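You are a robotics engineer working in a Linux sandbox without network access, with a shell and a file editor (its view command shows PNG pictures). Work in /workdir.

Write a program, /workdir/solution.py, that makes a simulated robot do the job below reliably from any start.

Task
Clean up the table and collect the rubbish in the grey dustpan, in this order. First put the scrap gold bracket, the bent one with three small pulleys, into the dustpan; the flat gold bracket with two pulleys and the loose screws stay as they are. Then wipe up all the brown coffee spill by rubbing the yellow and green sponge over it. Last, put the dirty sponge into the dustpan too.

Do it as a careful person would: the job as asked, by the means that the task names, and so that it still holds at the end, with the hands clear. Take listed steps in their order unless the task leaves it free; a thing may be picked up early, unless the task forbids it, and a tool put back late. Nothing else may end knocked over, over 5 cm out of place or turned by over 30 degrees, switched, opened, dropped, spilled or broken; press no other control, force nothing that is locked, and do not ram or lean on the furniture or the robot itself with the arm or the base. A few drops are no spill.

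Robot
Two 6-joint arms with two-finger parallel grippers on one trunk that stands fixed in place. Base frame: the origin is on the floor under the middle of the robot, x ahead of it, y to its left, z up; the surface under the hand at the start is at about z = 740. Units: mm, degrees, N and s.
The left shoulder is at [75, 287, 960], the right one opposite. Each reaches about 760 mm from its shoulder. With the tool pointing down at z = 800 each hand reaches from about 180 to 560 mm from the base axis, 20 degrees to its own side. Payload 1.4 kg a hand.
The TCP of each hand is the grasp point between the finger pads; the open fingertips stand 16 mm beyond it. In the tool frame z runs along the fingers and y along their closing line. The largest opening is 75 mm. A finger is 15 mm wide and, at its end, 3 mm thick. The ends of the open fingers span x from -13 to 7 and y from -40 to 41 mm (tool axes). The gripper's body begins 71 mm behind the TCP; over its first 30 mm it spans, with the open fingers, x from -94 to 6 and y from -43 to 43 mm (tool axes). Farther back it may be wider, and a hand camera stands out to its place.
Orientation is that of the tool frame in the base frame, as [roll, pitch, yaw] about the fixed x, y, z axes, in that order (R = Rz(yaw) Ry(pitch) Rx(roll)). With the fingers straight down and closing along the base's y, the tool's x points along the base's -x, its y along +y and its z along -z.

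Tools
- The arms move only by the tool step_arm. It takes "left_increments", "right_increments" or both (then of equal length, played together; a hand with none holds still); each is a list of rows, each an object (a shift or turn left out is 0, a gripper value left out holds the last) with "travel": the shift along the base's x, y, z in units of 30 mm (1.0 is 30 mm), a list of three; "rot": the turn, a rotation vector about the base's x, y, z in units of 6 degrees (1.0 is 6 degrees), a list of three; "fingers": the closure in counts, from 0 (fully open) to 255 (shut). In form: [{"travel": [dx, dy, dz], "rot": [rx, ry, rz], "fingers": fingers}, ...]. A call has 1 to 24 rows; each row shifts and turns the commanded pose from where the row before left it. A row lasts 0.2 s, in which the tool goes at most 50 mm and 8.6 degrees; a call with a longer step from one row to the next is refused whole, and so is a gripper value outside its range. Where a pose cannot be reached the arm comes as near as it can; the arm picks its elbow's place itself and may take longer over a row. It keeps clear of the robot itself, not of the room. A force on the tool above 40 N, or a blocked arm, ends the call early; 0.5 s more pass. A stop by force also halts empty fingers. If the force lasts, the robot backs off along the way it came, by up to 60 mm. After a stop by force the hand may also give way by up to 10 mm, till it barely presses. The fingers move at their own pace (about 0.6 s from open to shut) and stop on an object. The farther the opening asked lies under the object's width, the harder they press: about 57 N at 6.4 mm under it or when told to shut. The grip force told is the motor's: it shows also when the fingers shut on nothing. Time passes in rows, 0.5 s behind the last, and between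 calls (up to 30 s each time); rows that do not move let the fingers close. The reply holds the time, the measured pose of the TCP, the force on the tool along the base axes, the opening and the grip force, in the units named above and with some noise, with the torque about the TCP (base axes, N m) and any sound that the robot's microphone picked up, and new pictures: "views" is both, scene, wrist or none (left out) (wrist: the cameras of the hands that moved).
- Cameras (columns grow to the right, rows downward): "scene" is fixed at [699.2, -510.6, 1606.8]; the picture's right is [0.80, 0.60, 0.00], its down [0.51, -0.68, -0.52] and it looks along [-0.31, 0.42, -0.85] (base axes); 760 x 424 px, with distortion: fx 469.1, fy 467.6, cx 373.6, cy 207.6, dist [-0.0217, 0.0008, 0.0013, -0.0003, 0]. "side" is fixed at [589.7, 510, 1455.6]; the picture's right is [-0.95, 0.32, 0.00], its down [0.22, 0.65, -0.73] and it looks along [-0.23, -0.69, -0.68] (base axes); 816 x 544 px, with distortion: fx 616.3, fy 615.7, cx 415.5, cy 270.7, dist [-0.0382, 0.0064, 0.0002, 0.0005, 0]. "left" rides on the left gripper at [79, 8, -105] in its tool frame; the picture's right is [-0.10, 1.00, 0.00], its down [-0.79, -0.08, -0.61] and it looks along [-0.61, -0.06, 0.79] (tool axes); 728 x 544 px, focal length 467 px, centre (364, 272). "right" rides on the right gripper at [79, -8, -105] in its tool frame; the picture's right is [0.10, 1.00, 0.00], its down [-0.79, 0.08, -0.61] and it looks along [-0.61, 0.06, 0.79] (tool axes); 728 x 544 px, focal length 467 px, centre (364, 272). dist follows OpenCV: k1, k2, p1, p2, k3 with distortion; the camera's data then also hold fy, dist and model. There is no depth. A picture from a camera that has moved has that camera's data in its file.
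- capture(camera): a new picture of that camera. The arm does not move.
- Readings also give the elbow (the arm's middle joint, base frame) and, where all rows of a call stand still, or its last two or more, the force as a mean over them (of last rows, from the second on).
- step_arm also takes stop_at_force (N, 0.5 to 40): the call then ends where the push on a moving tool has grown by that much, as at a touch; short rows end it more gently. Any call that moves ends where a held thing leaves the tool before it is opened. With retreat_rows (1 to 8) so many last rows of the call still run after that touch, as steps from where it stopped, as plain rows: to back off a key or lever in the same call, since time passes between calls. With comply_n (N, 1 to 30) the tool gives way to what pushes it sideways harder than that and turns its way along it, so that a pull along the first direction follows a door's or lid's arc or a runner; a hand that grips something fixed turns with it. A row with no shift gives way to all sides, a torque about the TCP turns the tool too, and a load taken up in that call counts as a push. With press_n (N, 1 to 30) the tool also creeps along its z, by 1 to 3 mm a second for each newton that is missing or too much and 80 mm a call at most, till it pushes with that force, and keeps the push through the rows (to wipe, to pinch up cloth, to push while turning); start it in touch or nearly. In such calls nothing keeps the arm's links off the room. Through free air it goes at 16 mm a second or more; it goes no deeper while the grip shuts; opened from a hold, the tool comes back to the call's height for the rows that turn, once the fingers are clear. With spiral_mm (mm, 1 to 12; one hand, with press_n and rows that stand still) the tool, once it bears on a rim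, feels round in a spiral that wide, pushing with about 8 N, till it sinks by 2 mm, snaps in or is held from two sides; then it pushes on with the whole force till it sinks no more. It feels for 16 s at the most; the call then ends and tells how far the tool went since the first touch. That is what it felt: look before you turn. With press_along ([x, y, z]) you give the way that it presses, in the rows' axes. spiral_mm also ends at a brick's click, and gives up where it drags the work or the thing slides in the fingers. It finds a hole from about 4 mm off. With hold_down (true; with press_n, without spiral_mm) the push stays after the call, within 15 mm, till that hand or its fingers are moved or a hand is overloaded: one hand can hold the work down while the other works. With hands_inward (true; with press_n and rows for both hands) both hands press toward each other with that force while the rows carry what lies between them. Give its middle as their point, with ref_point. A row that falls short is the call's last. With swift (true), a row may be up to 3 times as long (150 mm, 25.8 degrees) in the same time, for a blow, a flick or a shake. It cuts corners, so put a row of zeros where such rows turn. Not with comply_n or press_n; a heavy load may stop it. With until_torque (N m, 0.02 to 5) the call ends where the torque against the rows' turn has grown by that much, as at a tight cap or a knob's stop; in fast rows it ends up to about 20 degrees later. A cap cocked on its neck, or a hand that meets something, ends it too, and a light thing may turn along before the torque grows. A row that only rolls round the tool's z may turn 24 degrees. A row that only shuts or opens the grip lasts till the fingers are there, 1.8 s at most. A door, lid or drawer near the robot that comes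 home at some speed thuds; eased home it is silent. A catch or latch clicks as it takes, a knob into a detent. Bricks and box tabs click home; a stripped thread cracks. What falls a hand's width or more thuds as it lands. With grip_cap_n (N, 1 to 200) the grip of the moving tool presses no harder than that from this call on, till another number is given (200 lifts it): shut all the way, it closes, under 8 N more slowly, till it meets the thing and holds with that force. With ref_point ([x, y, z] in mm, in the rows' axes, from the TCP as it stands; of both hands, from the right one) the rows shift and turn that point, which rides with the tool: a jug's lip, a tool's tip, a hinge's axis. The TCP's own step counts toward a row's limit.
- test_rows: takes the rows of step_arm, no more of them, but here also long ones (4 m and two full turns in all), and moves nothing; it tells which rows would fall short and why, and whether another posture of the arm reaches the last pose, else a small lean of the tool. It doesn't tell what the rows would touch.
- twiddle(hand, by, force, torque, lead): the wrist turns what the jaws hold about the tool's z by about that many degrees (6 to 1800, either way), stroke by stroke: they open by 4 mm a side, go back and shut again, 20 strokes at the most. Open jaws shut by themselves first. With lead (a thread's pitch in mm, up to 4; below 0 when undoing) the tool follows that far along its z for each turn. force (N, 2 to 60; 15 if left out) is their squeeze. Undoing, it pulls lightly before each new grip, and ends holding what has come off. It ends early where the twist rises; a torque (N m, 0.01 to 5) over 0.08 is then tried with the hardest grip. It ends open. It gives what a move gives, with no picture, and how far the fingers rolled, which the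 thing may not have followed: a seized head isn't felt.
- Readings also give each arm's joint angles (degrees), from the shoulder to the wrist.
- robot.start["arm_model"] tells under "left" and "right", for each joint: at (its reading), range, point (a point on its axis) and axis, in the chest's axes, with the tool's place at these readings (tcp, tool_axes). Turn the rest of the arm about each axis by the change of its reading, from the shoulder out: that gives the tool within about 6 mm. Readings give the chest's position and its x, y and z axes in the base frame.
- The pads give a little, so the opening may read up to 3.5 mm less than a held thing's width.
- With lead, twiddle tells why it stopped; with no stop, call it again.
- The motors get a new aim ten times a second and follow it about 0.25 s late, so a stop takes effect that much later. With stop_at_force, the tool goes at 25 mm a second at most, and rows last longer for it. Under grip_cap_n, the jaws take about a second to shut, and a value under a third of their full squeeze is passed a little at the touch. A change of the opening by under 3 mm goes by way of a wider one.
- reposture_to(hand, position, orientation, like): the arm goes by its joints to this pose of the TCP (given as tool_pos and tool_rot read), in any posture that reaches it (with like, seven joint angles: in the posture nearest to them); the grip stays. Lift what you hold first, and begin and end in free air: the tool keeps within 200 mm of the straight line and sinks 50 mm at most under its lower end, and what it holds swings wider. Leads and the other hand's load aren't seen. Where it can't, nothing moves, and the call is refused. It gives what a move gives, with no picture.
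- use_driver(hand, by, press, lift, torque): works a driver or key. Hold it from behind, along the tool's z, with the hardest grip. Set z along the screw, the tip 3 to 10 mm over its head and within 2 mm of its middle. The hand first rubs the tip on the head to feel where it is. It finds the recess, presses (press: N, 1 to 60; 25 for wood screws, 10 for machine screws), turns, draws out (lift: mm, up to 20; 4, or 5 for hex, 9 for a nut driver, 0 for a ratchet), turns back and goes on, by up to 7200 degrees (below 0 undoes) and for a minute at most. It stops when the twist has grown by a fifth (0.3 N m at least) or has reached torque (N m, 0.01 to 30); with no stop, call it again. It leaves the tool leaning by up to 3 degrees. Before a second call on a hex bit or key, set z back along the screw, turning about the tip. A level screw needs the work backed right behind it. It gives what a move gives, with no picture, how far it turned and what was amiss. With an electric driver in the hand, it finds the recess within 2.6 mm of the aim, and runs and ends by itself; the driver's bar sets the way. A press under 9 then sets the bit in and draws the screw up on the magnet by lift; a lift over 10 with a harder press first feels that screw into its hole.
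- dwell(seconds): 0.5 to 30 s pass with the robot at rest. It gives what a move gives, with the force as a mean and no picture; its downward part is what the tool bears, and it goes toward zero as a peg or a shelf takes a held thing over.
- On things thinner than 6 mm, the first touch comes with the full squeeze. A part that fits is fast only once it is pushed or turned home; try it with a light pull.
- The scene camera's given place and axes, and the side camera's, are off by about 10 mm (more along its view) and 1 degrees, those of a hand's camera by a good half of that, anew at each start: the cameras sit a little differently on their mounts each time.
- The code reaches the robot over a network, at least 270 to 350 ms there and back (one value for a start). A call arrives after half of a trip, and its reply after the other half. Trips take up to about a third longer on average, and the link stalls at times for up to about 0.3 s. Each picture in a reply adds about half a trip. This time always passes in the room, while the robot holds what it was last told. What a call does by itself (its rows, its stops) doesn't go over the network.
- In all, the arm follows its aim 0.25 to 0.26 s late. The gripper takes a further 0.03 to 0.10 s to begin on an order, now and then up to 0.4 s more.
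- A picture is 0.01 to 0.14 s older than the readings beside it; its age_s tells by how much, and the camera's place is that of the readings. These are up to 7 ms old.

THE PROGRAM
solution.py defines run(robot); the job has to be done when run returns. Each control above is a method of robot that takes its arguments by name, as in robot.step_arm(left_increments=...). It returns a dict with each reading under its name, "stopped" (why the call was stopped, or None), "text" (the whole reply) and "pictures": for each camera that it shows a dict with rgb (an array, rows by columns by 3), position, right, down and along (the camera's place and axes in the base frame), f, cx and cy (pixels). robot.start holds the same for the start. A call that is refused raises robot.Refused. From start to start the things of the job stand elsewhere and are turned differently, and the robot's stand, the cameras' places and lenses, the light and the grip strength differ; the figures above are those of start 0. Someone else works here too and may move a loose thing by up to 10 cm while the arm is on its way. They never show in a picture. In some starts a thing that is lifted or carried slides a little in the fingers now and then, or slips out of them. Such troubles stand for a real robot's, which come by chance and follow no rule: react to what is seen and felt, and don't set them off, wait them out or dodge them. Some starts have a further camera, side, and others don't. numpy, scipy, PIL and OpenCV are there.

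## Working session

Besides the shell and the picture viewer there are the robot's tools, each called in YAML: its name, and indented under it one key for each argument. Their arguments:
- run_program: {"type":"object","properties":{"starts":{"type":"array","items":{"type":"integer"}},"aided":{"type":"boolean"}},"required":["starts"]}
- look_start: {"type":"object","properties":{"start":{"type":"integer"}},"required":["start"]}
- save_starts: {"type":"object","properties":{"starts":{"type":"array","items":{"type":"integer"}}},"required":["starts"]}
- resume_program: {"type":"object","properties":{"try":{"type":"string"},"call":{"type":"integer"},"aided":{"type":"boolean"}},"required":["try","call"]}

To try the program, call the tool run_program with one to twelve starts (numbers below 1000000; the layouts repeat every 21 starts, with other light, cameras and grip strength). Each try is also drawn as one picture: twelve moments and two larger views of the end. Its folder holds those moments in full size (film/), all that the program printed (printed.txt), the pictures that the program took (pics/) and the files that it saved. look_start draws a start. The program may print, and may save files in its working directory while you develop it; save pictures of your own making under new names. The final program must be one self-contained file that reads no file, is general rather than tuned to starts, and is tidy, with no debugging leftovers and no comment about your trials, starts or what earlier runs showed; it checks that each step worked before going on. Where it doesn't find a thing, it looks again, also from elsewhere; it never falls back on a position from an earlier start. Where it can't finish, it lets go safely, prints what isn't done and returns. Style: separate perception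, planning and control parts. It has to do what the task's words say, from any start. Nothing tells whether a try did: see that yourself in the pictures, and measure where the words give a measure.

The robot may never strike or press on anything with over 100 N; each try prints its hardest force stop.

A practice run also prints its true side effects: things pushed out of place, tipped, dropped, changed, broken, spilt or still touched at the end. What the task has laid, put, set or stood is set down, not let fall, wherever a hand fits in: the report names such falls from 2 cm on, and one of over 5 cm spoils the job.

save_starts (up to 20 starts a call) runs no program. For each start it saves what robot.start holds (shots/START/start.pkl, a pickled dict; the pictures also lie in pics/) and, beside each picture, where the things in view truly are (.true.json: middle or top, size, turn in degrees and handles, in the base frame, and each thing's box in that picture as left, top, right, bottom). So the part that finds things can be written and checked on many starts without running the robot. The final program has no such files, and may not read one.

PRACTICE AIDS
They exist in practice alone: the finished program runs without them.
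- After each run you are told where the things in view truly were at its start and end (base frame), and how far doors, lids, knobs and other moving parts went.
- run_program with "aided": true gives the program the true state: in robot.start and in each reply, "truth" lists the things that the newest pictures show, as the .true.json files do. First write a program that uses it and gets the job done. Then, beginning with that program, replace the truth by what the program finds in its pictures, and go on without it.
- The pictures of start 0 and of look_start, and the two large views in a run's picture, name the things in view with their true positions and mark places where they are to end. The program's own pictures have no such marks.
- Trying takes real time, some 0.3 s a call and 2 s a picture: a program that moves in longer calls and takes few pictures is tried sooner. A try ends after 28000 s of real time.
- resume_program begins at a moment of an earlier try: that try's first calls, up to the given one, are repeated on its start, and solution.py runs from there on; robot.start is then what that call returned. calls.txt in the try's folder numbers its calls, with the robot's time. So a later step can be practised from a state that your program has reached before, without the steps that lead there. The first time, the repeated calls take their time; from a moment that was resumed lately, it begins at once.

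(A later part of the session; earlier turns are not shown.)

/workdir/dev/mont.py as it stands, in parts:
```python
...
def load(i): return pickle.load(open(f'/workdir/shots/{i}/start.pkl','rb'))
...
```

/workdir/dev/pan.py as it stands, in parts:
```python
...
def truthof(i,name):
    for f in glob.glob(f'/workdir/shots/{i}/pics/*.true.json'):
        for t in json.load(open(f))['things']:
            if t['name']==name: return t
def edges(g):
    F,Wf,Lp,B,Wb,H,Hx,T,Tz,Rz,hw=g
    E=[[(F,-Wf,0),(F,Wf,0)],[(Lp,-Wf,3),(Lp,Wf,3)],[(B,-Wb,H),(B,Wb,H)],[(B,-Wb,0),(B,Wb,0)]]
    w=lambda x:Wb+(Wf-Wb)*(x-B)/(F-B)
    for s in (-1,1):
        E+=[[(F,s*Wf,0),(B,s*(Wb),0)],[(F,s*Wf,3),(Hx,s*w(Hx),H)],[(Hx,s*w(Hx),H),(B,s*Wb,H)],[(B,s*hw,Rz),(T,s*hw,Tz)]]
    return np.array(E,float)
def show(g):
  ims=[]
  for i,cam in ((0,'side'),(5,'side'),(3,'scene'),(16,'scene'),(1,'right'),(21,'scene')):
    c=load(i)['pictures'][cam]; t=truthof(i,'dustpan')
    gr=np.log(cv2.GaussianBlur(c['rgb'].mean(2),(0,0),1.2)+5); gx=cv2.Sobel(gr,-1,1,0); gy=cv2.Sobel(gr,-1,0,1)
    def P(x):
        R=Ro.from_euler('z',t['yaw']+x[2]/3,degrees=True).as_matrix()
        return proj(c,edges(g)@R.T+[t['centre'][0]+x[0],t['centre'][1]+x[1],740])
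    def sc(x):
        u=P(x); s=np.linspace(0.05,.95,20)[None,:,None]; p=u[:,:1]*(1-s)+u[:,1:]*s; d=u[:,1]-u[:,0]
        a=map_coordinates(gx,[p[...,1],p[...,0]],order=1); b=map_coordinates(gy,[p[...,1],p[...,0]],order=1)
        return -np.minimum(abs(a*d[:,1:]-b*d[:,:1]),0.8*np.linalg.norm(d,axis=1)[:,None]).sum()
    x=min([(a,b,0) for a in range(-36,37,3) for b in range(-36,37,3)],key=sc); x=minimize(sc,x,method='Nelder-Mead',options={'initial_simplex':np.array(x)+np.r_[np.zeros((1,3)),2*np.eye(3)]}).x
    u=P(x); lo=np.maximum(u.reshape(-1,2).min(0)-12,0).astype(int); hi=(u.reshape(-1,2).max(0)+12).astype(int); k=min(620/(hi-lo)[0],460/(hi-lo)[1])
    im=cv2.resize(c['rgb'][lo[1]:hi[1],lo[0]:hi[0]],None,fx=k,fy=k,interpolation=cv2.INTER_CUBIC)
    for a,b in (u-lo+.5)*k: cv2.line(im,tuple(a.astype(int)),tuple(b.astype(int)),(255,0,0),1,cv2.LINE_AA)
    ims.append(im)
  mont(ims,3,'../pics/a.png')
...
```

View /workdir/pics/a.png

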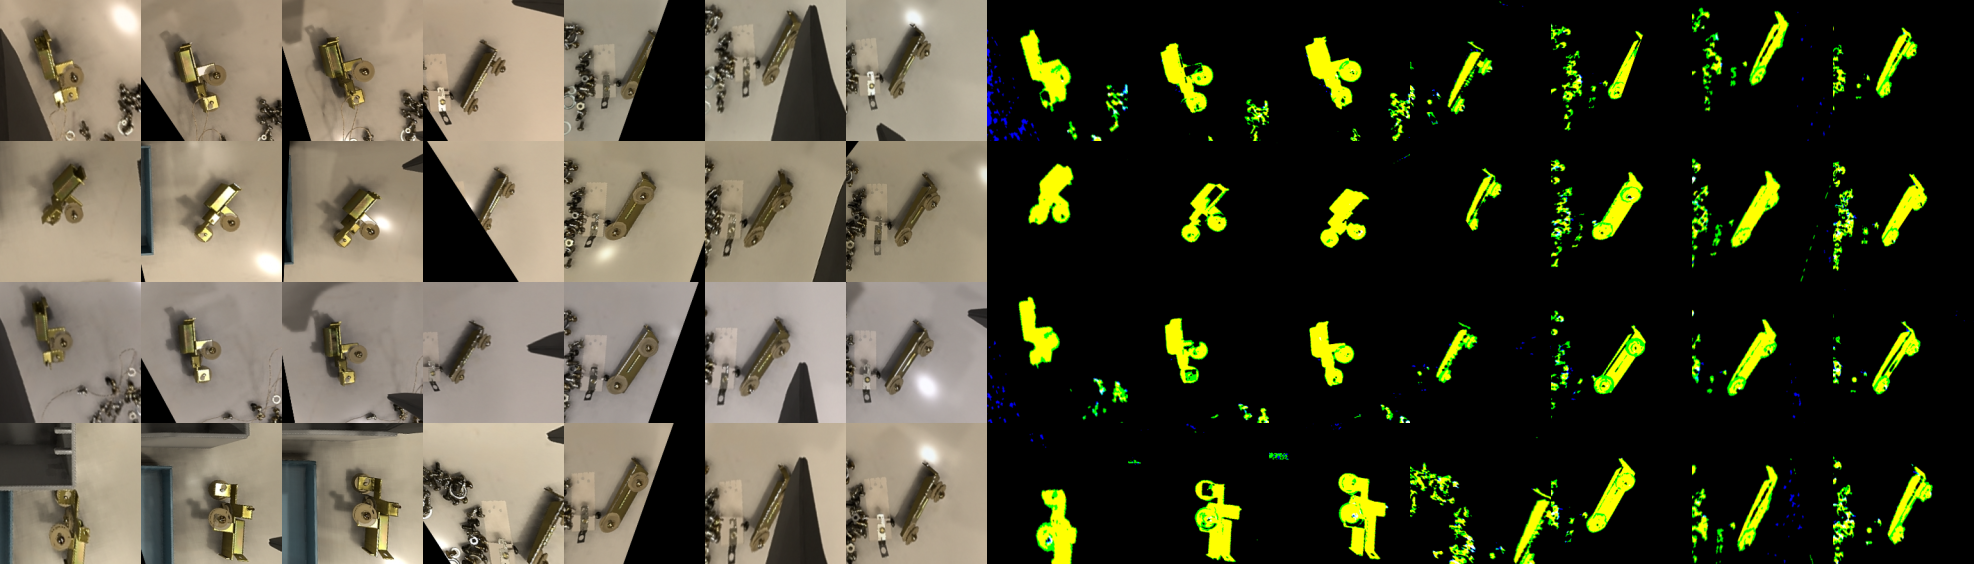

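```bash
cd /workdir/dev; python3 -c "
import pickle
L=pickle.load(open('../runs/004_start0/log.pkl','rb'))
print(L[12][1]['text']); print([k for k in L[12][1] if 'right' not in k])
"
cat > p0.py <<'EOF'
"""Cleans up a workbench with a two-armed robot.

The bent three-pulley bracket goes into the dustpan, the coffee is rubbed up with the sponge, and
the sponge follows the bracket. Units are mm and degrees, in the robot's base frame.
"""
from dataclasses import dataclass, replace

import cv2
import numpy as np
from scipy.optimize import least_squares, minimize
from scipy.spatial.transform import Rotation

TABLE_Z = 740.0
WORK_LOW, WORK_HIGH = np.array([220.0, -640.0]), np.array([790.0, 520.0])
UP = np.array([0.0, 0.0, 1.0])
FINGERS_DOWN = np.diag([-1.0, 1.0, -1.0])

FULL_OPENING = 75.0
# The outer corner of an open fingertip, in tool axes.
FINGERTIP = np.array([8.0, 40.0, 16.0])
# Cuts through a finger in tool axes: z, least x, greatest x, thickness.
FINGER_CUTS = np.array([[16, -12, 7, 3], [-20, -38, 8, 15], [-46, -92, 9, 26], [-64, -92, 9, 28]])

SPONGE_SIZE = (94.0, 64.0, 32.0)
SPONGE_CORNER = 7.5
BRACKET_HEIGHT = 27.0
# Width over length of an outline: the bent bracket is stouter than this, the flat one slimmer.
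BENT_STOUTNESS = 0.38
CLUTTER_HEIGHT = 22.0

# The dustpan in its own axes: x runs from the handle to the lip, z up from the table.
PAN_FRONT, PAN_LIP, PAN_SLOPE, PAN_BACK, PAN_HANDLE = 171.0, 129.0, 8.0, -43.0, -171.0
PAN_HALF_WIDTH, PAN_HANDLE_HALF_WIDTH = 121.0, 12.0
PAN_FLOOR, PAN_WALL, PAN_HANDLE_TOP = 3.0, 55.0, 64.0


# --------------------------------------------------------------------------------------------------
# Geometry
# --------------------------------------------------------------------------------------------------

def turn(axes, angles):
    """Rotation matrices for angles about moving axes, such as "ZXY"."""
    return Rotation.from_euler(axes, angles, degrees=True).as_matrix()


def heading(yaw):
    return np.array([np.cos(np.radians(yaw)), np.sin(np.radians(yaw)), 0.0])


def apart(a, b):
    """The distance between places as seen from above."""
    return np.linalg.norm(np.asarray(a)[..., :2] - np.asarray(b)[..., :2], axis=-1)


def at_height(point, z):
    return np.array([point[0], point[1], z], float)


def combinations(*values):
    return np.stack(np.meshgrid(*values, indexing="ij"), -1).reshape(-1, len(values)).astype(float)


def in_work_area(point):
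    return bool(np.all(point[:2] > WORK_LOW) and np.all(point[:2] < WORK_HIGH))


def disc(radius):
    size = 2 * max(1, int(round(radius))) + 1
    return cv2.getStructuringElement(cv2.MORPH_ELLIPSE, (size, size))


class Grid:
    """A top-down raster of a part of the table: rows run along x, columns along y."""

    def __init__(self, low, high, cell):
        self.low, self.cell = np.asarray(low, float), cell
        self.shape = tuple(np.ceil((high - self.low) / cell).astype(int))
        self.xy = self.low + cell * np.moveaxis(np.indices(self.shape), 0, -1)

    def points(self, z):
        return np.dstack([self.xy, np.full(self.shape, z)])

    def sample(self, layer, points):
        index = np.rint((points[..., :2] - self.low) / self.cell).astype(int)
        index = np.clip(index, 0, np.array(self.shape) - 1)
        return layer[index[..., 0], index[..., 1]]


@dataclass
class Thing:
    """An upright box round something seen; yaw is the direction of its length."""

    centre: np.ndarray
    yaw: float
    size: tuple
    whole: bool = True

    def points(self, count=3):
        unit = combinations(*[np.linspace(-0.5, 0.5, count)] * 2, [-0.5, 0.5])
        return self.centre + (unit * self.size) @ turn("Z", self.yaw).T

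    def covers(self, points, margin=0.0):
        local = (points - self.centre) @ turn("Z", self.yaw)
        return np.all(np.abs(local[..., :2]) < np.array(self.size[:2]) / 2 + margin, axis=-1)


@dataclass
class Spill:
    centre: np.ndarray
    outline: np.ndarray
    whole: bool


@dataclass
class Dustpan:
    origin: np.ndarray
    yaw: float

    def to_base(self, points):
        return self.origin + np.asarray(points, float) @ turn("Z", self.yaw).T

    def to_own(self, points):
        return (points - self.origin) @ turn("Z", self.yaw)

    @property
    def middle(self):
        return self.to_base([(PAN_BACK + PAN_LIP) / 2, 0, 0])

    def holds(self, point, margin=0.0):
        x, y, _ = self.to_own(point)
        return PAN_BACK < x < PAN_LIP - margin and abs(y) < PAN_HALF_WIDTH

    def heights(self, points):
        """How far the dustpan rises over the table at these places."""
        own = self.to_own(points)
        x, y = own[..., 0], np.abs(own[..., 1])
        body = (x > PAN_BACK) & (x < PAN_FRONT) & (y < PAN_HALF_WIDTH)
        side = np.interp(x, [PAN_SLOPE, PAN_FRONT], [PAN_WALL, PAN_FLOOR])
        handle = (x > PAN_HANDLE) & (x <= PAN_BACK) & (y < PAN_HANDLE_HALF_WIDTH)
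        parts = [handle, body & (x < PAN_BACK + 12), body & (y > PAN_HALF_WIDTH - 5), body]
        return np.select(parts, [PAN_HANDLE_TOP, PAN_WALL, side, PAN_FLOOR])


EOF
cat > p1.py <<'EOF'
# --------------------------------------------------------------------------------------------------
# Perception
# --------------------------------------------------------------------------------------------------

def picture_axes(picture):
    return np.column_stack([picture["right"], picture["down"], picture["along"]])


class View:
    """A picture with its camera's place, and its colours measured against the table's own."""

    def __init__(self, picture, origin, axes, white=None):
        self.origin, self.axes = np.asarray(origin, float), axes
        self.focal = np.array([picture["f"], picture.get("fy", picture["f"])])
        self.middle = np.array([picture["cx"], picture["cy"]]) - 0.5
        self.radial = np.asarray(picture.get("dist", (0.0, 0.0)), float)[:2]
        rgb = cv2.GaussianBlur(np.asarray(picture["rgb"], np.float32), (0, 0), 0.8)
        self.visible = np.zeros(rgb.shape[:2], np.uint8)
        self.visible[1:-1, 1:-1] = 1
        table = self._table_colour(rgb)
        self.white = table / table.mean() if white is None else white
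        logs = np.log(rgb / self.white + 6).astype(np.float32)
        self.red = logs[..., 0] - logs[..., 1]
        self.yellow = logs[..., 1] - logs[..., 2]
        self.warm = self.red + self.yellow
        self.light = (rgb.mean(axis=2) / table.mean()).astype(np.float32)

    def _table_colour(self, rgb):
        grid = Grid(WORK_LOW, WORK_HIGH, 6.0)
        colours = self.top_down(rgb, grid)[self.top_down(self.visible, grid) > 0]
        if len(colours) < 100:
            colours = rgb[::8, ::8].reshape(-1, 3)
        light = colours.sum(axis=1)
        return np.median(colours[light >= np.median(light)], axis=0) + 1e-3

    def _stretch(self, flat):
        squared = np.minimum(np.sum(flat ** 2, axis=-1, keepdims=True), 2.0)
        return 1 + self.radial[0] * squared + self.radial[1] * squared ** 2

    def project(self, points):
        local = (np.asarray(points, float) - self.origin) @ self.axes
        flat = local[..., :2] / np.maximum(local[..., 2:], 5.0)
        return flat * self._stretch(flat) * self.focal + self.middle

    def rays(self, pixels):
        flat = bent = (np.asarray(pixels, float) - self.middle) / self.focal
        for _ in range(3):
            flat = bent / self._stretch(flat)
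        return np.concatenate([flat, np.ones_like(flat[..., :1])], axis=-1) @ self.axes.T

    def to_plane(self, pixels, z=TABLE_Z):
        rays = self.rays(pixels)
        return self.origin + rays * (z - self.origin[2]) / np.minimum(rays[..., 2:], -1e-3)

    def top_down(self, layer, grid, z=TABLE_Z):
        pixels = self.project(grid.points(z)).astype(np.float32)
        return cv2.remap(layer, pixels[..., 0], pixels[..., 1], cv2.INTER_LINEAR)

    def pixel_size(self, point):
        return (point - self.origin) @ self.axes[:, 2] / self.focal[0]

    def silhouette(self, *parts):
        """A mask of convex parts, each given by its corners."""
        mask = np.zeros_like(self.visible)
        for corners in parts:
            pixels = np.clip(self.project(corners), -4000, 4000)
            cv2.fillConvexPoly(mask, cv2.convexHull(np.int32(pixels * 4)), 1, shift=2)
        return mask

    def hide(self, parts, margin):
        self.visible[cv2.dilate(self.silhouette(*parts), disc(margin)) > 0] = 0

    def outlines(self, mask):
        """The outline of each patch of a mask, and which of its points are true edges."""
        clear = cv2.erode(self.visible, disc(2))
        found, _ = cv2.findContours(np.uint8(mask) & self.visible, cv2.RETR_EXTERNAL,
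                                    cv2.CHAIN_APPROX_NONE)
        found = [outline[:, 0] for outline in found if len(outline) >= 12]
        return [(outline, clear[outline[:, 1], outline[:, 0]] > 0) for outline in found]

    def coffee(self):
        return (self.red > 0.2) & (self.yellow > self.red) & (self.yellow < 3.5 * self.red)

    def green(self):
        return (self.red < -0.15) & (self.yellow > 0.08)

    def gold(self):
        return (self.yellow > 0.15) & (np.abs(self.red) < 0.06 + 0.18 * self.yellow)


def opened(mask, radius):
    return cv2.morphologyEx(np.uint8(mask), cv2.MORPH_OPEN, disc(radius))


def closed(mask, radius):
    return cv2.morphologyEx(np.uint8(mask), cv2.MORPH_CLOSE, disc(radius))


def flat_area(points):
    return cv2.contourArea(np.float32(points[:, :2]))


def principal_box(points):
    """Centre, direction, length and width of an outline, along its axis of least inertia."""
    moments = cv2.moments(np.float32(points[:, :2]))
    yaw = np.degrees(np.arctan2(2 * moments["mu11"], moments["mu20"] - moments["mu02"])) / 2
    local = points @ turn("Z", yaw)
    length, width, _ = np.ptp(local, axis=0)
    return turn("Z", yaw) @ (local.min(axis=0) + local.max(axis=0)) / 2, yaw, length, width


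def find_spill(view):
    """The largest puddle of coffee, together with the smaller ones round it."""
    patches = [(view.to_plane(outline), true.all())
               for outline, true in view.outlines(opened(view.coffee(), 1))]
    patches = [patch for patch in patches if in_work_area(patch[0].mean(axis=0))]
    if not patches:
        return None
    largest = max((points for points, _ in patches), key=flat_area)
    if flat_area(largest) < 300:
        return None
    patches = [p for p in patches if apart(p[0].mean(axis=0), largest.mean(axis=0)) < 70]
    points = np.vstack([points for points, _ in patches])
    outline = points[cv2.convexHull(np.float32(points[:, :2]), returnPoints=False)[:, 0]]
    moments = cv2.moments(np.float32(outline[:, :2]))
    centre = np.array([moments["m10"] / moments["m00"], moments["m01"] / moments["m00"], TABLE_Z])
    return Spill(centre, outline, all(whole for _, whole in patches))


def fit_sponge(view, pixels, size, corner):
    """Fits a rounded box on the table to edge pixels; gives it and its mean misfit."""
    levels = np.array([view.to_plane(pixels, TABLE_Z + z) for z in np.linspace(1, size[2], 7)])
    slopes = (levels[-1] - levels[0]) / (size[2] - 1)
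    core = np.array(size[:2]) / 2 - corner

    def misfit(pose):
        x, y, yaw, rise = pose
        local = ((levels + rise * slopes - [x, y, 0]) @ turn("Z", yaw))[..., :2]
        beyond = np.abs(local) - core
        distance = np.linalg.norm(np.maximum(beyond, 0), axis=-1) + np.minimum(beyond.max(-1), 0)
        return np.append(distance.min(axis=0) - corner, 0.3 * rise)

    x, y, _ = levels[3].mean(axis=0)
    best = min((least_squares(misfit, [x, y, yaw, 0.0], loss="soft_l1", max_nfev=30)
                for yaw in (0.0, 45.0, 90.0, 135.0)), key=lambda fit: fit.cost)
    x, y, yaw, rise = best.x
    centre = np.array([x, y, TABLE_Z + rise + size[2] / 2])
    return Thing(centre, yaw, size), float(np.mean(np.abs(best.fun)))


def find_sponges(view):
    """Patches with the sponge's colours and shape, lying flat or on a long side; best first."""
    green, yellow = view.green(), view.gold() & (view.yellow > 0.3)
    length, width, height = SPONGE_SIZE
    found = []
    for outline, true in view.outlines(opened(closed(green | yellow, 2), 2)):
        points = view.to_plane(outline, TABLE_Z + height / 2)
        middle = points.mean(axis=0)
        if not in_work_area(middle) or not 2500 < flat_area(points) < 25000 or true.sum() < 20:
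            continue
        greens = (cv2.fillPoly(np.zeros_like(view.visible), [outline], 1) > 0) & green
        if greens.any() and np.median(view.yellow[greens] / -view.red[greens]) > 0.9:
            continue
        pixels = outline[true][::max(1, true.sum() // 120)]
        flat, flat_misfit = fit_sponge(view, pixels, SPONGE_SIZE, SPONGE_CORNER)
        edge, edge_misfit = fit_sponge(view, pixels, (length, height, width), 2.0)
        sponge, misfit = (edge, edge_misfit) if edge_misfit < 0.5 * flat_misfit else (flat, flat_misfit)
        if misfit < 2.0 + view.pixel_size(middle):
            found.append((misfit, replace(sponge, whole=true.mean() > 0.6)))
    return [sponge for _, sponge in sorted(found, key=lambda pair: pair[0])]


def find_brackets(view):
    """Gold patches of a bracket's size, the stoutest first."""
    foreign = cv2.dilate(opened(view.green() | view.coffee(), 1), disc(3))
    bright = view.light > 0.08
    found = []
    for outline, true in view.outlines(closed(opened(view.gold() & bright, 1), 1)):
        points = view.to_plane(outline, TABLE_Z + BRACKET_HEIGHT / 2)
        if not 350 < flat_area(points) < 3500 or foreign[outline[:, 1], outline[:, 0]].mean() > 0.25:
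            continue
        centre, yaw, length, width = principal_box(points)
        inside = cv2.fillPoly(np.zeros_like(view.visible), [outline], 1) > 0
        if in_work_area(centre) and 35 < length < 120 and view.yellow[inside].mean() > 0.24:
            found.append(Thing(centre, yaw, (length, width, BRACKET_HEIGHT), bool(true.all())))
    return sorted(found, key=lambda thing: -thing.size[1])


def pan_parts():
    """The dustpan's body, handle and lip as convex parts, and a band of table round them."""
    sides = (-PAN_HALF_WIDTH, PAN_HALF_WIDTH)
    profile = ((PAN_FRONT, 0), (PAN_SLOPE, PAN_WALL), (PAN_BACK, PAN_WALL), (PAN_BACK, 0))
    body = [(x, y, z) for x, z in profile for y in sides]
    handle = [(x, y * PAN_HANDLE_HALF_WIDTH, z + rise) for x, z in ((PAN_BACK, 48), (PAN_HANDLE, 56))
              for y, rise in ((-1, 0), (1, 0), (0, -7), (0, 7))]
    lip = [(x, y, 1) for x in (PAN_LIP, PAN_FRONT) for y in sides]
    return body, handle, lip


def find_dustpan(view):
    """Matches the dustpan's silhouette to what is bluer than the table, and its lip to the dark."""
    warm = cv2.GaussianBlur(view.warm, (0, 0), 1.0)
    grey = np.interp(warm, [-0.26, -0.18, -0.08, -0.02], [-1, 1, 1, -1]).astype(np.float32)
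    grey[view.green() | view.gold()] = 0
    grey *= view.visible
    dark = np.float32(np.interp(view.light, [0.35, 0.6], [1, -1]) * view.visible)
    body, handle, lip = pan_parts()

    def masks(pose):
        pan = Dustpan(at_height(pose, TABLE_Z), pose[2])
        return view.silhouette(pan.to_base(body), pan.to_base(handle)), view.silhouette(pan.to_base(lip))

    def mismatch(pose):
        whole, front = masks(pose)
        return -(cv2.mean(grey, whole)[0] * cv2.countNonZero(whole)
                 + 0.5 * cv2.mean(dark, front)[0] * cv2.countNonZero(front))

    grid = Grid(WORK_LOW, WORK_HIGH, 6.0)
    likeness = cv2.blur(view.top_down(grey * (view.light > 0.2), grid, TABLE_Z + 15), (35, 35),
                        borderType=cv2.BORDER_CONSTANT)
    middle = grid.xy.reshape(-1, 2)[np.argmax(likeness)]
    guesses = [np.append(middle - (PAN_FRONT + PAN_BACK) / 2 * heading(yaw)[:2], yaw)
               for yaw in range(0, 360, 15)]
    steps = np.vstack([np.zeros(3), np.diag([15.0, 15.0, 8.0])])
    best = min((minimize(mismatch, guess, method="Nelder-Mead",
                         options={"initial_simplex": guess + steps, "xatol": 0.3, "fatol": 5})
                for guess in sorted(guesses, key=mismatch)[:4]), key=lambda fit: fit.fun)
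    pan = Dustpan(at_height(best.x, TABLE_Z), best.x[2])
    whole, front = (mask & view.visible for mask in masks(best.x))
    seen = grid.sample(view.top_down(view.visible, grid), pan.to_base(
        combinations(np.linspace(PAN_BACK, PAN_FRONT, 9), np.linspace(-1, 1, 9) * PAN_HALF_WIDTH, [0])))
    pan.dbg = (seen.mean(), cv2.mean(grey, whole)[0], cv2.mean(dark, front)[0])
    if seen.mean() < 0.55 or cv2.mean(grey, whole)[0] < 0.6:
        return None
    return pan


def hand_parts(opening):
    """Corners of what a hand's camera sees of its own hand, in tool axes."""
    fingers = [[(x, side * (opening / 2 + out), z) for z, least, most, thickness in FINGER_CUTS
                for x in (least, most) for out in (0, thickness)] for side in (-1, 1)]
    return [np.array(part, float) for part in fingers] + [combinations([-94, 8], [-70, 70], [-62, -85])]


def find_fingertips(views, expected):
    """The pixels of both open fingertips: the tops of what stays dark in all the views."""
    light = np.max([view.light for view in views], axis=0)
    tips = []
    for column, row in np.int32(expected):
        left, top = column - 70, row - 50
        dark = np.uint8(light[top:top + 150, left:left + 140] < 0.62)
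        _, labels, stats, _ = cv2.connectedComponentsWithStats(dark)
        if len(stats) < 2:
            return None
        rows, columns = np.nonzero(labels == 1 + np.argmax(stats[1:, cv2.CC_STAT_AREA]))
        if rows.min() == 0 or np.sum(rows == rows.min() + 12) > 30:
            return None
        tips.append((left + columns[rows < rows.min() + 4].mean(), top + rows.min() - 0.5))
    return np.array(tips)


EOF
cat > t.py <<'EOF'
exec(open('p0.py').read()+open('p1.py').read())
from mont import load,mont
from pan import truthof
import time
np.set_printoptions(precision=2,suppress=True,linewidth=200)
for i in range(40):
  s=load(i)
  for cam in ('scene','side'):
    c=s['pictures'][cam]; t0=time.time(); v=View(c,c['position'],picture_axes(c))
    sp=find_spill(v); so=find_sponges(v); br=find_brackets(v); t1=time.time(); pan=find_dustpan(v)
    tb=truthof(i,'three pulley bracket'); tp=truthof(i,'dustpan'); ts=truthof(i,'sponge')
    off=(sp.centre-[462,18,740]+25)%50-25 if sp else 0
    I=lambda a:np.int32(np.rint(a[:2]))
    e0=so[0].centre-ts['centre'] if so else np.zeros(3)
    print(i,cam[:2],sp and sp.whole,'so',len(so),I(e0),so and so[0].size[2],'br',[(int(apart(b.centre-e0,tb['centre'])),int(b.size[0]),int(b.size[1])) for b in br],'pan',pan and (I(pan.origin-tp['centre']-e0).tolist(),round((pan.yaw-tp['yaw']+180)%360-180),np.round(pan.dbg,1).tolist()))
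print(t1-t0,time.time()-t1)
EOF
python3 t.py
```

```text
t: 29.6
left_tool_pos: [450.6, 140.0, 828.2]
left_tool_rot: [-179.6, -12.5, 161.3]
left_ft_force: [-2.3, 1.5, 0.4]
left_moment: [-0.02, 0.02, 0.04]
left_width: 74.8
left_grip_force: 0.1
left_joint angles: [21.6, 67.9, 0.0, 37.1, 87.4, 89.0, 2.8]
left_elbow: [307.6, 201.4, 1059.0]
left hand out of reach, approached as far as the arm can: row 10 (row 10: joint 4 at its end (1 is at the shoulder); short by 1.0 mm and 4.0 degrees)
right_tool_pos: [301.5, -350.7, 998.2]
right_tool_rot: [-179.4, -0.6, 179.9]
right_ft_force: [2.1, -0.5, 0.6]
right_moment: [-0.02, -0.02, -0.01]
right_width: 75.2
right_grip_force: 0.1
right_joint angles: [-9.7, 4.4, 0.0, 96.0, 80.1, 90.7, -9.6]
right_elbow: [99.8, -307.8, 1223.6]
left joints allow a turn about the tool's z of: [120.0, -120.0]
chest position: [-0.1, -0.0, 960.0]
chest axes: [[1.0, 0.0, 0.0], [0.0, 1.0, 0.0], [0.0, 0.0, 1.0]]
['stopped', 'text', 't', 'left_tool_pos', 'left_tool_rot', 'left_ft_force', 'left_moment', 'left_width', 'left_grip_force', 'left_joint angles', 'left_elbow', 'left hand out of reach, approached as far as the arm can', "left joints allow a turn about the tool's z of", 'chest position', 'chest axes', 'truth', 'pictures']
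0 sc True so 1 [-7 20] 32.0 br [(36, 45, 25)] pan ([19, -28], 0, [1.0, 0.8, 1.0])
0 si True so 1 [-4  0] 32.0 br [(12, 65, 25), (260, 53, 17)] pan None
1 sc True so 1 [-46  39] 32.0 br [(52, 65, 26)] pan None
1 si True so 2 [ 9 84] 32.0 br [(89, 64, 35)] pan None
2 sc True so 1 [-15  13] 32.0 br [(12, 64, 27)] pan None
2 si True so 1 [-11  45] 32.0 br [(37, 53, 41), (130, 49, 15)] pan None
3 sc True so 1 [-23  -1] 32.0 br [(9, 60, 30)] pan None
3 si True so 1 [-31  31] 32.0 br [(32, 58, 30), (216, 50, 16)] pan None
4 sc True so 1 [-33  27] 32.0 br [(35, 55, 29), (202, 49, 14)] pan None
4 si True so 1 [-12 -20] 32.0 br [(15, 57, 26), (246, 53, 16)] pan ([-5, 90], 180, [1.0, 0.7, 0.6])
5 sc True so 1 [-25 -33] 32.0 br [(46, 55, 28)] pan None
5 si True so 1 [ 4 30] 32.0 br [(31, 52, 40)] pan None
6 sc True so 1 [-23  23] 32.0 br [(35, 53, 26), (236, 50, 14)] pan None
6 si True so 1 [-24  46] 32.0 br [(50, 59, 24), (202, 47, 14)] pan ([18, -45], 0, [1.0, 0.6, 1.0])
7 sc True so 1 [-35   0] 32.0 br [(29, 59, 29), (244, 52, 13)] pan None
7 si True so 1 [-22 -15] 32.0 br [(44, 50, 26), (294, 48, 17)] pan None
8 sc True so 1 [-13  11] 32.0 br [(196, 50, 13)] pan None
8 si True so 1 [ 4 50] 32.0 br [(40, 55, 34)] pan None
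9 sc True so 1 [-31  29] 32.0 br [(38, 55, 33), (186, 49, 13)] pan None
9 si True so 1 [ 4 72] 32.0 br [(60, 58, 28)] pan None
10 sc True so 1 [-31  20] 32.0 br [(30, 44, 29), (239, 45, 13)] pan None
10 si True so 1 [ -2 -17] 32.0 br [(34, 51, 28), (308, 48, 15)] pan ([2, 128], 180, [1.0, 0.6, 0.7])
11 sc True so 1 [ -6 -10] 32.0 br [(36, 58, 25)] pan ([47, -6], 2, [1.0, 0.7, 0.9])
11 si True so 1 [-14  -9] 32.0 br [(14, 60, 32)] pan ([-47, 62], -91, [1.0, 0.7, -0.0])
12 sc True so 1 [-24   3] 32.0 br [(22, 55, 28)] pan None
12 si True so 1 [-2 82] 32.0 br [(90, 63, 25)] pan None
13 sc True so 1 [-25  38] 32.0 br [(55, 61, 22), (205, 45, 13)] pan ([18, -47], -1, [1.0, 0.8, 1.0])
13 si True so 1 [-7  4] 32.0 br [(21, 54, 29)] pan ([28, 8], 0, [1.0, 0.8, 0.8])
14 sc True so 1 [8 2] 32.0 br [(12, 59, 24), (258, 51, 13)] pan None
14 si True so 1 [-14  19] 32.0 br [(34, 55, 28), (218, 49, 14)] pan None
15 sc True so 1 [-17  10] 32.0 br [(17, 62, 34), (248, 55, 16)] pan None
15 si True so 1 [-12  35] 32.0 br [(38, 55, 32), (217, 47, 17)] pan None
16 sc True so 1 [-33   6] 32.0 br [(34, 56, 26), (259, 53, 15)] pan None
16 si True so 1 [-23  42] 32.0 br [(53, 55, 36), (197, 50, 18)] pan None
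17 sc True so 1 [-12   8] 32.0 br [(15, 58, 28)] pan None
17 si True so 1 [-17  24] 32.0 br [(41, 54, 35), (244, 46, 16)] pan None
18 sc True so 1 [-12  -2] 32.0 br [(16, 57, 33), (285, 46, 14)] pan ([13, 5], 1, [1.0, 0.6, 0.9])
18 si True so 1 [-4 29] 32.0 br [(39, 52, 27)] pan ([19, -29], -1, [1.0, 0.6, 1.0])
19 sc True so 1 [-11   7] 32.0 br [(23, 53, 26)] pan ([23, 9], 1, [1.0, 0.6, 0.9])
19 si True so 1 [  9 -41] 32.0 br [(23, 58, 28), (316, 54, 16)] pan ([4, 16], -1, [1.0, 0.7, 0.9])
20 sc True so 1 [-20  31] 32.0 br [(54, 52, 27), (230, 49, 12)] pan None
20 si True so 1 [ 8 58] 32.0 br [(67, 58, 27)] pan None
21 sc True so 1 [-24  63] 32.0 br [(69, 57, 25)] pan None
21 si True so 1 [-16 -13] 32.0 br [(18, 66, 35)] pan None
22 sc True so 1 [-26  31] 32.0 br [(68, 62, 25)] pan ([39, -49], 1, [1.0, 0.8, 0.8])
22 si True so 1 [-16  -5] 32.0 br [(20, 54, 33)] pan ([12, 87], 179, [1.0, 0.8, 0.2])
23 sc True so 1 [-43  49] 32.0 br [(63, 54, 36)] pan None
23 si True so 1 [-18  -6] 32.0 br [(17, 65, 27), (164, 51, 17)] pan None
24 sc True so 1 [ 6 -1] 32.0 br [(22, 64, 29)] pan None
24 si True so 1 [11 24] 32.0 br [(42, 65, 29)] pan None
25 sc True so 1 [-16  19] 32.0 br [(32, 43, 24)] pan ([23, -32], 2, [1.0, 0.6, 0.9])
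25 si True so 1 [-10  -3] 32.0 br [(17, 56, 28)] pan ([9, 83], 178, [1.0, 0.7, 0.4])
26 sc True so 1 [-43 -15] 32.0 br [(5, 57, 33), (282, 53, 18)] pan ([-2, -15], 0, [1.0, 0.8, 0.7])
26 si True so 1 [-20  39] 32.0 br [(57, 64, 26), (216, 48, 16)] pan None
27 sc True so 1 [-29  62] 32.0 br [(68, 53, 27)] pan ([43, -54], 0, [1.0, 0.7, 0.9])
27 si True so 1 [-16 -13] 32.0 br [(22, 53, 26), (260, 49, 17)] pan None
28 sc True so 1 [-9 25] 32.0 br [(25, 59, 28), (233, 50, 13)] pan None
28 si True so 1 [-12  -7] 32.0 br [(24, 55, 28), (274, 50, 19)] pan None
29 sc True so 1 [-24  -8] 32.0 br [(10, 56, 41)] pan ([2, -9], -1, [1.0, 0.7, 0.6])
29 si True so 1 [-26  30] 32.0 br [(37, 55, 25), (191, 49, 14)] pan ([22, -22], -1, [1.0, 0.6, 1.0])
30 sc True so 1 [-27  32] 32.0 br [(33, 54, 33), (186, 50, 15)] pan ([25, -26], 1, [1.0, 0.7, 0.9])
30 si True so 1 [-35  -8] 32.0 br [(22, 64, 26), (225, 48, 18)] pan ([11, 10], 0, [1.0, 0.7, 1.0])
31 sc True so 1 [-20  -4] 32.0 br [(3, 53, 30), (282, 52, 16)] pan ([1, 84], 177, [1.0, 0.8, 0.5])
31 si True so 1 [-5 18] 32.0 br [(26, 58, 25), (253, 48, 15)] pan None
32 sc True so 1 [-4 10] 32.0 br [(28, 56, 32)] pan ([-35, 83], -90, [1.0, 0.8, 0.0])
32 si True so 1 [-29  74] 32.0 br [(79, 55, 43), (145, 46, 14)] pan None
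33 sc True so 1 [-36  49] 32.0 br [(45, 54, 28), (208, 47, 14)] pan None
33 si True so 1 [-21  -3] 32.0 br [(15, 60, 34), (247, 52, 16)] pan None
34 sc True so 1 [-11  -9] 32.0 br [(15, 55, 23), (259, 47, 15)] pan ([13, -12], 0, [1.0, 0.9, 0.8])
34 si True so 1 [-24  27] 32.0 br [(34, 55, 30), (227, 51, 14)] pan ([29, -22], 0, [1.0, 0.7, 0.9])
35 sc True so 1 [-2  3] 32.0 br [(22, 61, 31)] pan None
35 si True so 1 [14 50] 32.0 br [(59, 59, 26)] pan None
36 sc True so 1 [ 12 -14] 32.0 br [(7, 71, 28), (258, 51, 20)] pan ([-19, 61], 178, [1.0, 0.7, 0.4])
36 si True so 1 [-10  19] 32.0 br [(27, 54, 38), (228, 53, 18)] pan ([10, -22], 1, [1.0, 0.6, 0.9])
37 sc True so 2 [39 86] 32.0 br [(97, 64, 34)] pan None
37 si True so 1 [-3  3] 32.0 br [(13, 53, 28)] pan None
38 sc True so 1 [-14  51] 32.0 br [(38, 44, 25)] pan None
38 si True so 1 [-10 -29] 32.0 br [(25, 55, 31), (309, 50, 18)] pan None
39 sc True so 1 [-41 -14] 32.0 br [(31, 53, 25), (263, 48, 13)] pan None
39 si True so 1 [  8 -15] 32.0 br [(16, 64, 32), (291, 56, 17)] pan None
0.2350454330444336 0.28780412673950195
```

```bash
cd /workdir/dev; ls -la; cat p0.py
```

```text
total 84
drwxr-xr-x 3 agent agent  4096 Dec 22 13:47 .
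drwxr-xr-x 7 agent agent  4096 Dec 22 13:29 ..
-rw-r--r-- 1 agent agent  3194 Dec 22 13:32 base.py
-rw-r--r-- 1 agent agent  1487 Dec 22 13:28 camerr.py
-rw-r--r-- 1 agent agent  1169 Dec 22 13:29 e1.py
-rw-r--r-- 1 agent agent   623 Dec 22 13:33 e2.py
-rw-r--r-- 1 agent agent  1770 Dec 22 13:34 e3.py
-rw-r--r-- 1 agent agent  1557 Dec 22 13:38 e4.py
-rw-r--r-- 1 agent agent  1391 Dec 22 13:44 e5.py
-rw-r--r-- 1 agent agent  1215 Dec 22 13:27 mont.py
-rw-r--r-- 1 agent agent   731 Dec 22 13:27 overview.py
-rw-r--r-- 1 agent agent  4879 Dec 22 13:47 p0.py
-rw-r--r-- 1 agent agent 12701 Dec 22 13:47 p1.py
-rw-r--r-- 1 agent agent  2058 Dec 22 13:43 pan.py
drwxr-xr-x 2 agent agent  4096 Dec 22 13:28 pics
-rw-r--r-- 1 agent agent  2594 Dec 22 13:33 sp.py
-rw-r--r-- 1 agent agent   973 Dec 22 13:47 t.py
"""Cleans up a workbench with a two-armed robot.

The bent three-pulley bracket goes into the dustpan, the coffee is rubbed up with the sponge, and
the sponge follows the bracket. Units are mm and degrees, in the robot's base frame.
"""
from dataclasses import dataclass, replace

import cv2
import numpy as np
from scipy.optimize import least_squares, minimize
from scipy.spatial.transform import Rotation

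TABLE_Z = 740.0
WORK_LOW, WORK_HIGH = np.array([220.0, -640.0]), np.array([790.0, 520.0])
UP = np.array([0.0, 0.0, 1.0])
FINGERS_DOWN = np.diag([-1.0, 1.0, -1.0])

FULL_OPENING = 75.0
# The outer corner of an open fingertip, in tool axes.
FINGERTIP = np.array([8.0, 40.0, 16.0])
# Cuts through a finger in tool axes: z, least x, greatest x, thickness.
FINGER_CUTS = np.array([[16, -12, 7, 3], [-20, -38, 8, 15], [-46, -92, 9, 26], [-64, -92, 9, 28]])

SPONGE_SIZE = (94.0, 64.0, 32.0)
SPONGE_CORNER = 7.5
BRACKET_HEIGHT = 27.0
# Width over length of an outline: the bent bracket is stouter than this, the flat one slimmer.
BENT_STOUTNESS = 0.38
CLUTTER_HEIGHT = 22.0

# The dustpan in its own axes: x runs from the handle to the lip, z up from the table.
PAN_FRONT, PAN_LIP, PAN_SLOPE, PAN_BACK, PAN_HANDLE = 171.0, 129.0, 8.0, -43.0, -171.0
PAN_HALF_WIDTH, PAN_HANDLE_HALF_WIDTH = 121.0, 12.0
PAN_FLOOR, PAN_WALL, PAN_HANDLE_TOP = 3.0, 55.0, 64.0


# --------------------------------------------------------------------------------------------------
# Geometry
# --------------------------------------------------------------------------------------------------

def turn(axes, angles):
    """Rotation matrices for angles about moving axes, such as "ZXY"."""
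    return Rotation.from_euler(axes, angles, degrees=True).as_matrix()


def heading(yaw):
    return np.array([np.cos(np.radians(yaw)), np.sin(np.radians(yaw)), 0.0])


def apart(a, b):
    """The distance between places as seen from above."""
    return np.linalg.norm(np.asarray(a)[..., :2] - np.asarray(b)[..., :2], axis=-1)


def at_height(point, z):
    return np.array([point[0], point[1], z], float)


def combinations(*values):
    return np.stack(np.meshgrid(*values, indexing="ij"), -1).reshape(-1, len(values)).astype(float)


def in_work_area(point):
    return bool(np.all(point[:2] > WORK_LOW) and np.all(point[:2] < WORK_HIGH))


def disc(radius):
    size = 2 * max(1, int(round(radius))) + 1
    return cv2.getStructuringElement(cv2.MORPH_ELLIPSE, (size, size))


class Grid:
    """A top-down raster of a part of the table: rows run along x, columns along y."""

    def __init__(self, low, high, cell):
        self.low, self.cell = np.asarray(low, float), cell
        self.shape = tuple(np.ceil((high - self.low) / cell).astype(int))
        self.xy = self.low + cell * np.moveaxis(np.indices(self.shape), 0, -1)

    def points(self, z):
        return np.dstack([self.xy, np.full(self.shape, z)])

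    def sample(self, layer, points):
        index = np.rint((points[..., :2] - self.low) / self.cell).astype(int)
        index = np.clip(index, 0, np.array(self.shape) - 1)
        return layer[index[..., 0], index[..., 1]]


@dataclass
class Thing:
    """An upright box round something seen; yaw is the direction of its length."""

    centre: np.ndarray
    yaw: float
    size: tuple
    whole: bool = True

    def points(self, count=3):
        unit = combinations(*[np.linspace(-0.5, 0.5, count)] * 2, [-0.5, 0.5])
        return self.centre + (unit * self.size) @ turn("Z", self.yaw).T

    def covers(self, points, margin=0.0):
        local = (points - self.centre) @ turn("Z", self.yaw)
        return np.all(np.abs(local[..., :2]) < np.array(self.size[:2]) / 2 + margin, axis=-1)


@dataclass
class Spill:
    centre: np.ndarray
    outline: np.ndarray
    whole: bool


@dataclass
class Dustpan:
    origin: np.ndarray
    yaw: float

    def to_base(self, points):
        return self.origin + np.asarray(points, float) @ turn("Z", self.yaw).T

    def to_own(self, points):
        return (points - self.origin) @ turn("Z", self.yaw)

    @property
    def middle(self):
        return self.to_base([(PAN_BACK + PAN_LIP) / 2, 0, 0])

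    def holds(self, point, margin=0.0):
        x, y, _ = self.to_own(point)
        return PAN_BACK < x < PAN_LIP - margin and abs(y) < PAN_HALF_WIDTH

    def heights(self, points):
        """How far the dustpan rises over the table at these places."""
        own = self.to_own(points)
        x, y = own[..., 0], np.abs(own[..., 1])
        body = (x > PAN_BACK) & (x < PAN_FRONT) & (y < PAN_HALF_WIDTH)
        side = np.interp(x, [PAN_SLOPE, PAN_FRONT], [PAN_WALL, PAN_FLOOR])
        handle = (x > PAN_HANDLE) & (x <= PAN_BACK) & (y < PAN_HANDLE_HALF_WIDTH)
        parts = [handle, body & (x < PAN_BACK + 12), body & (y > PAN_HALF_WIDTH - 5), body]
        return np.select(parts, [PAN_HANDLE_TOP, PAN_WALL, side, PAN_FLOOR])
```

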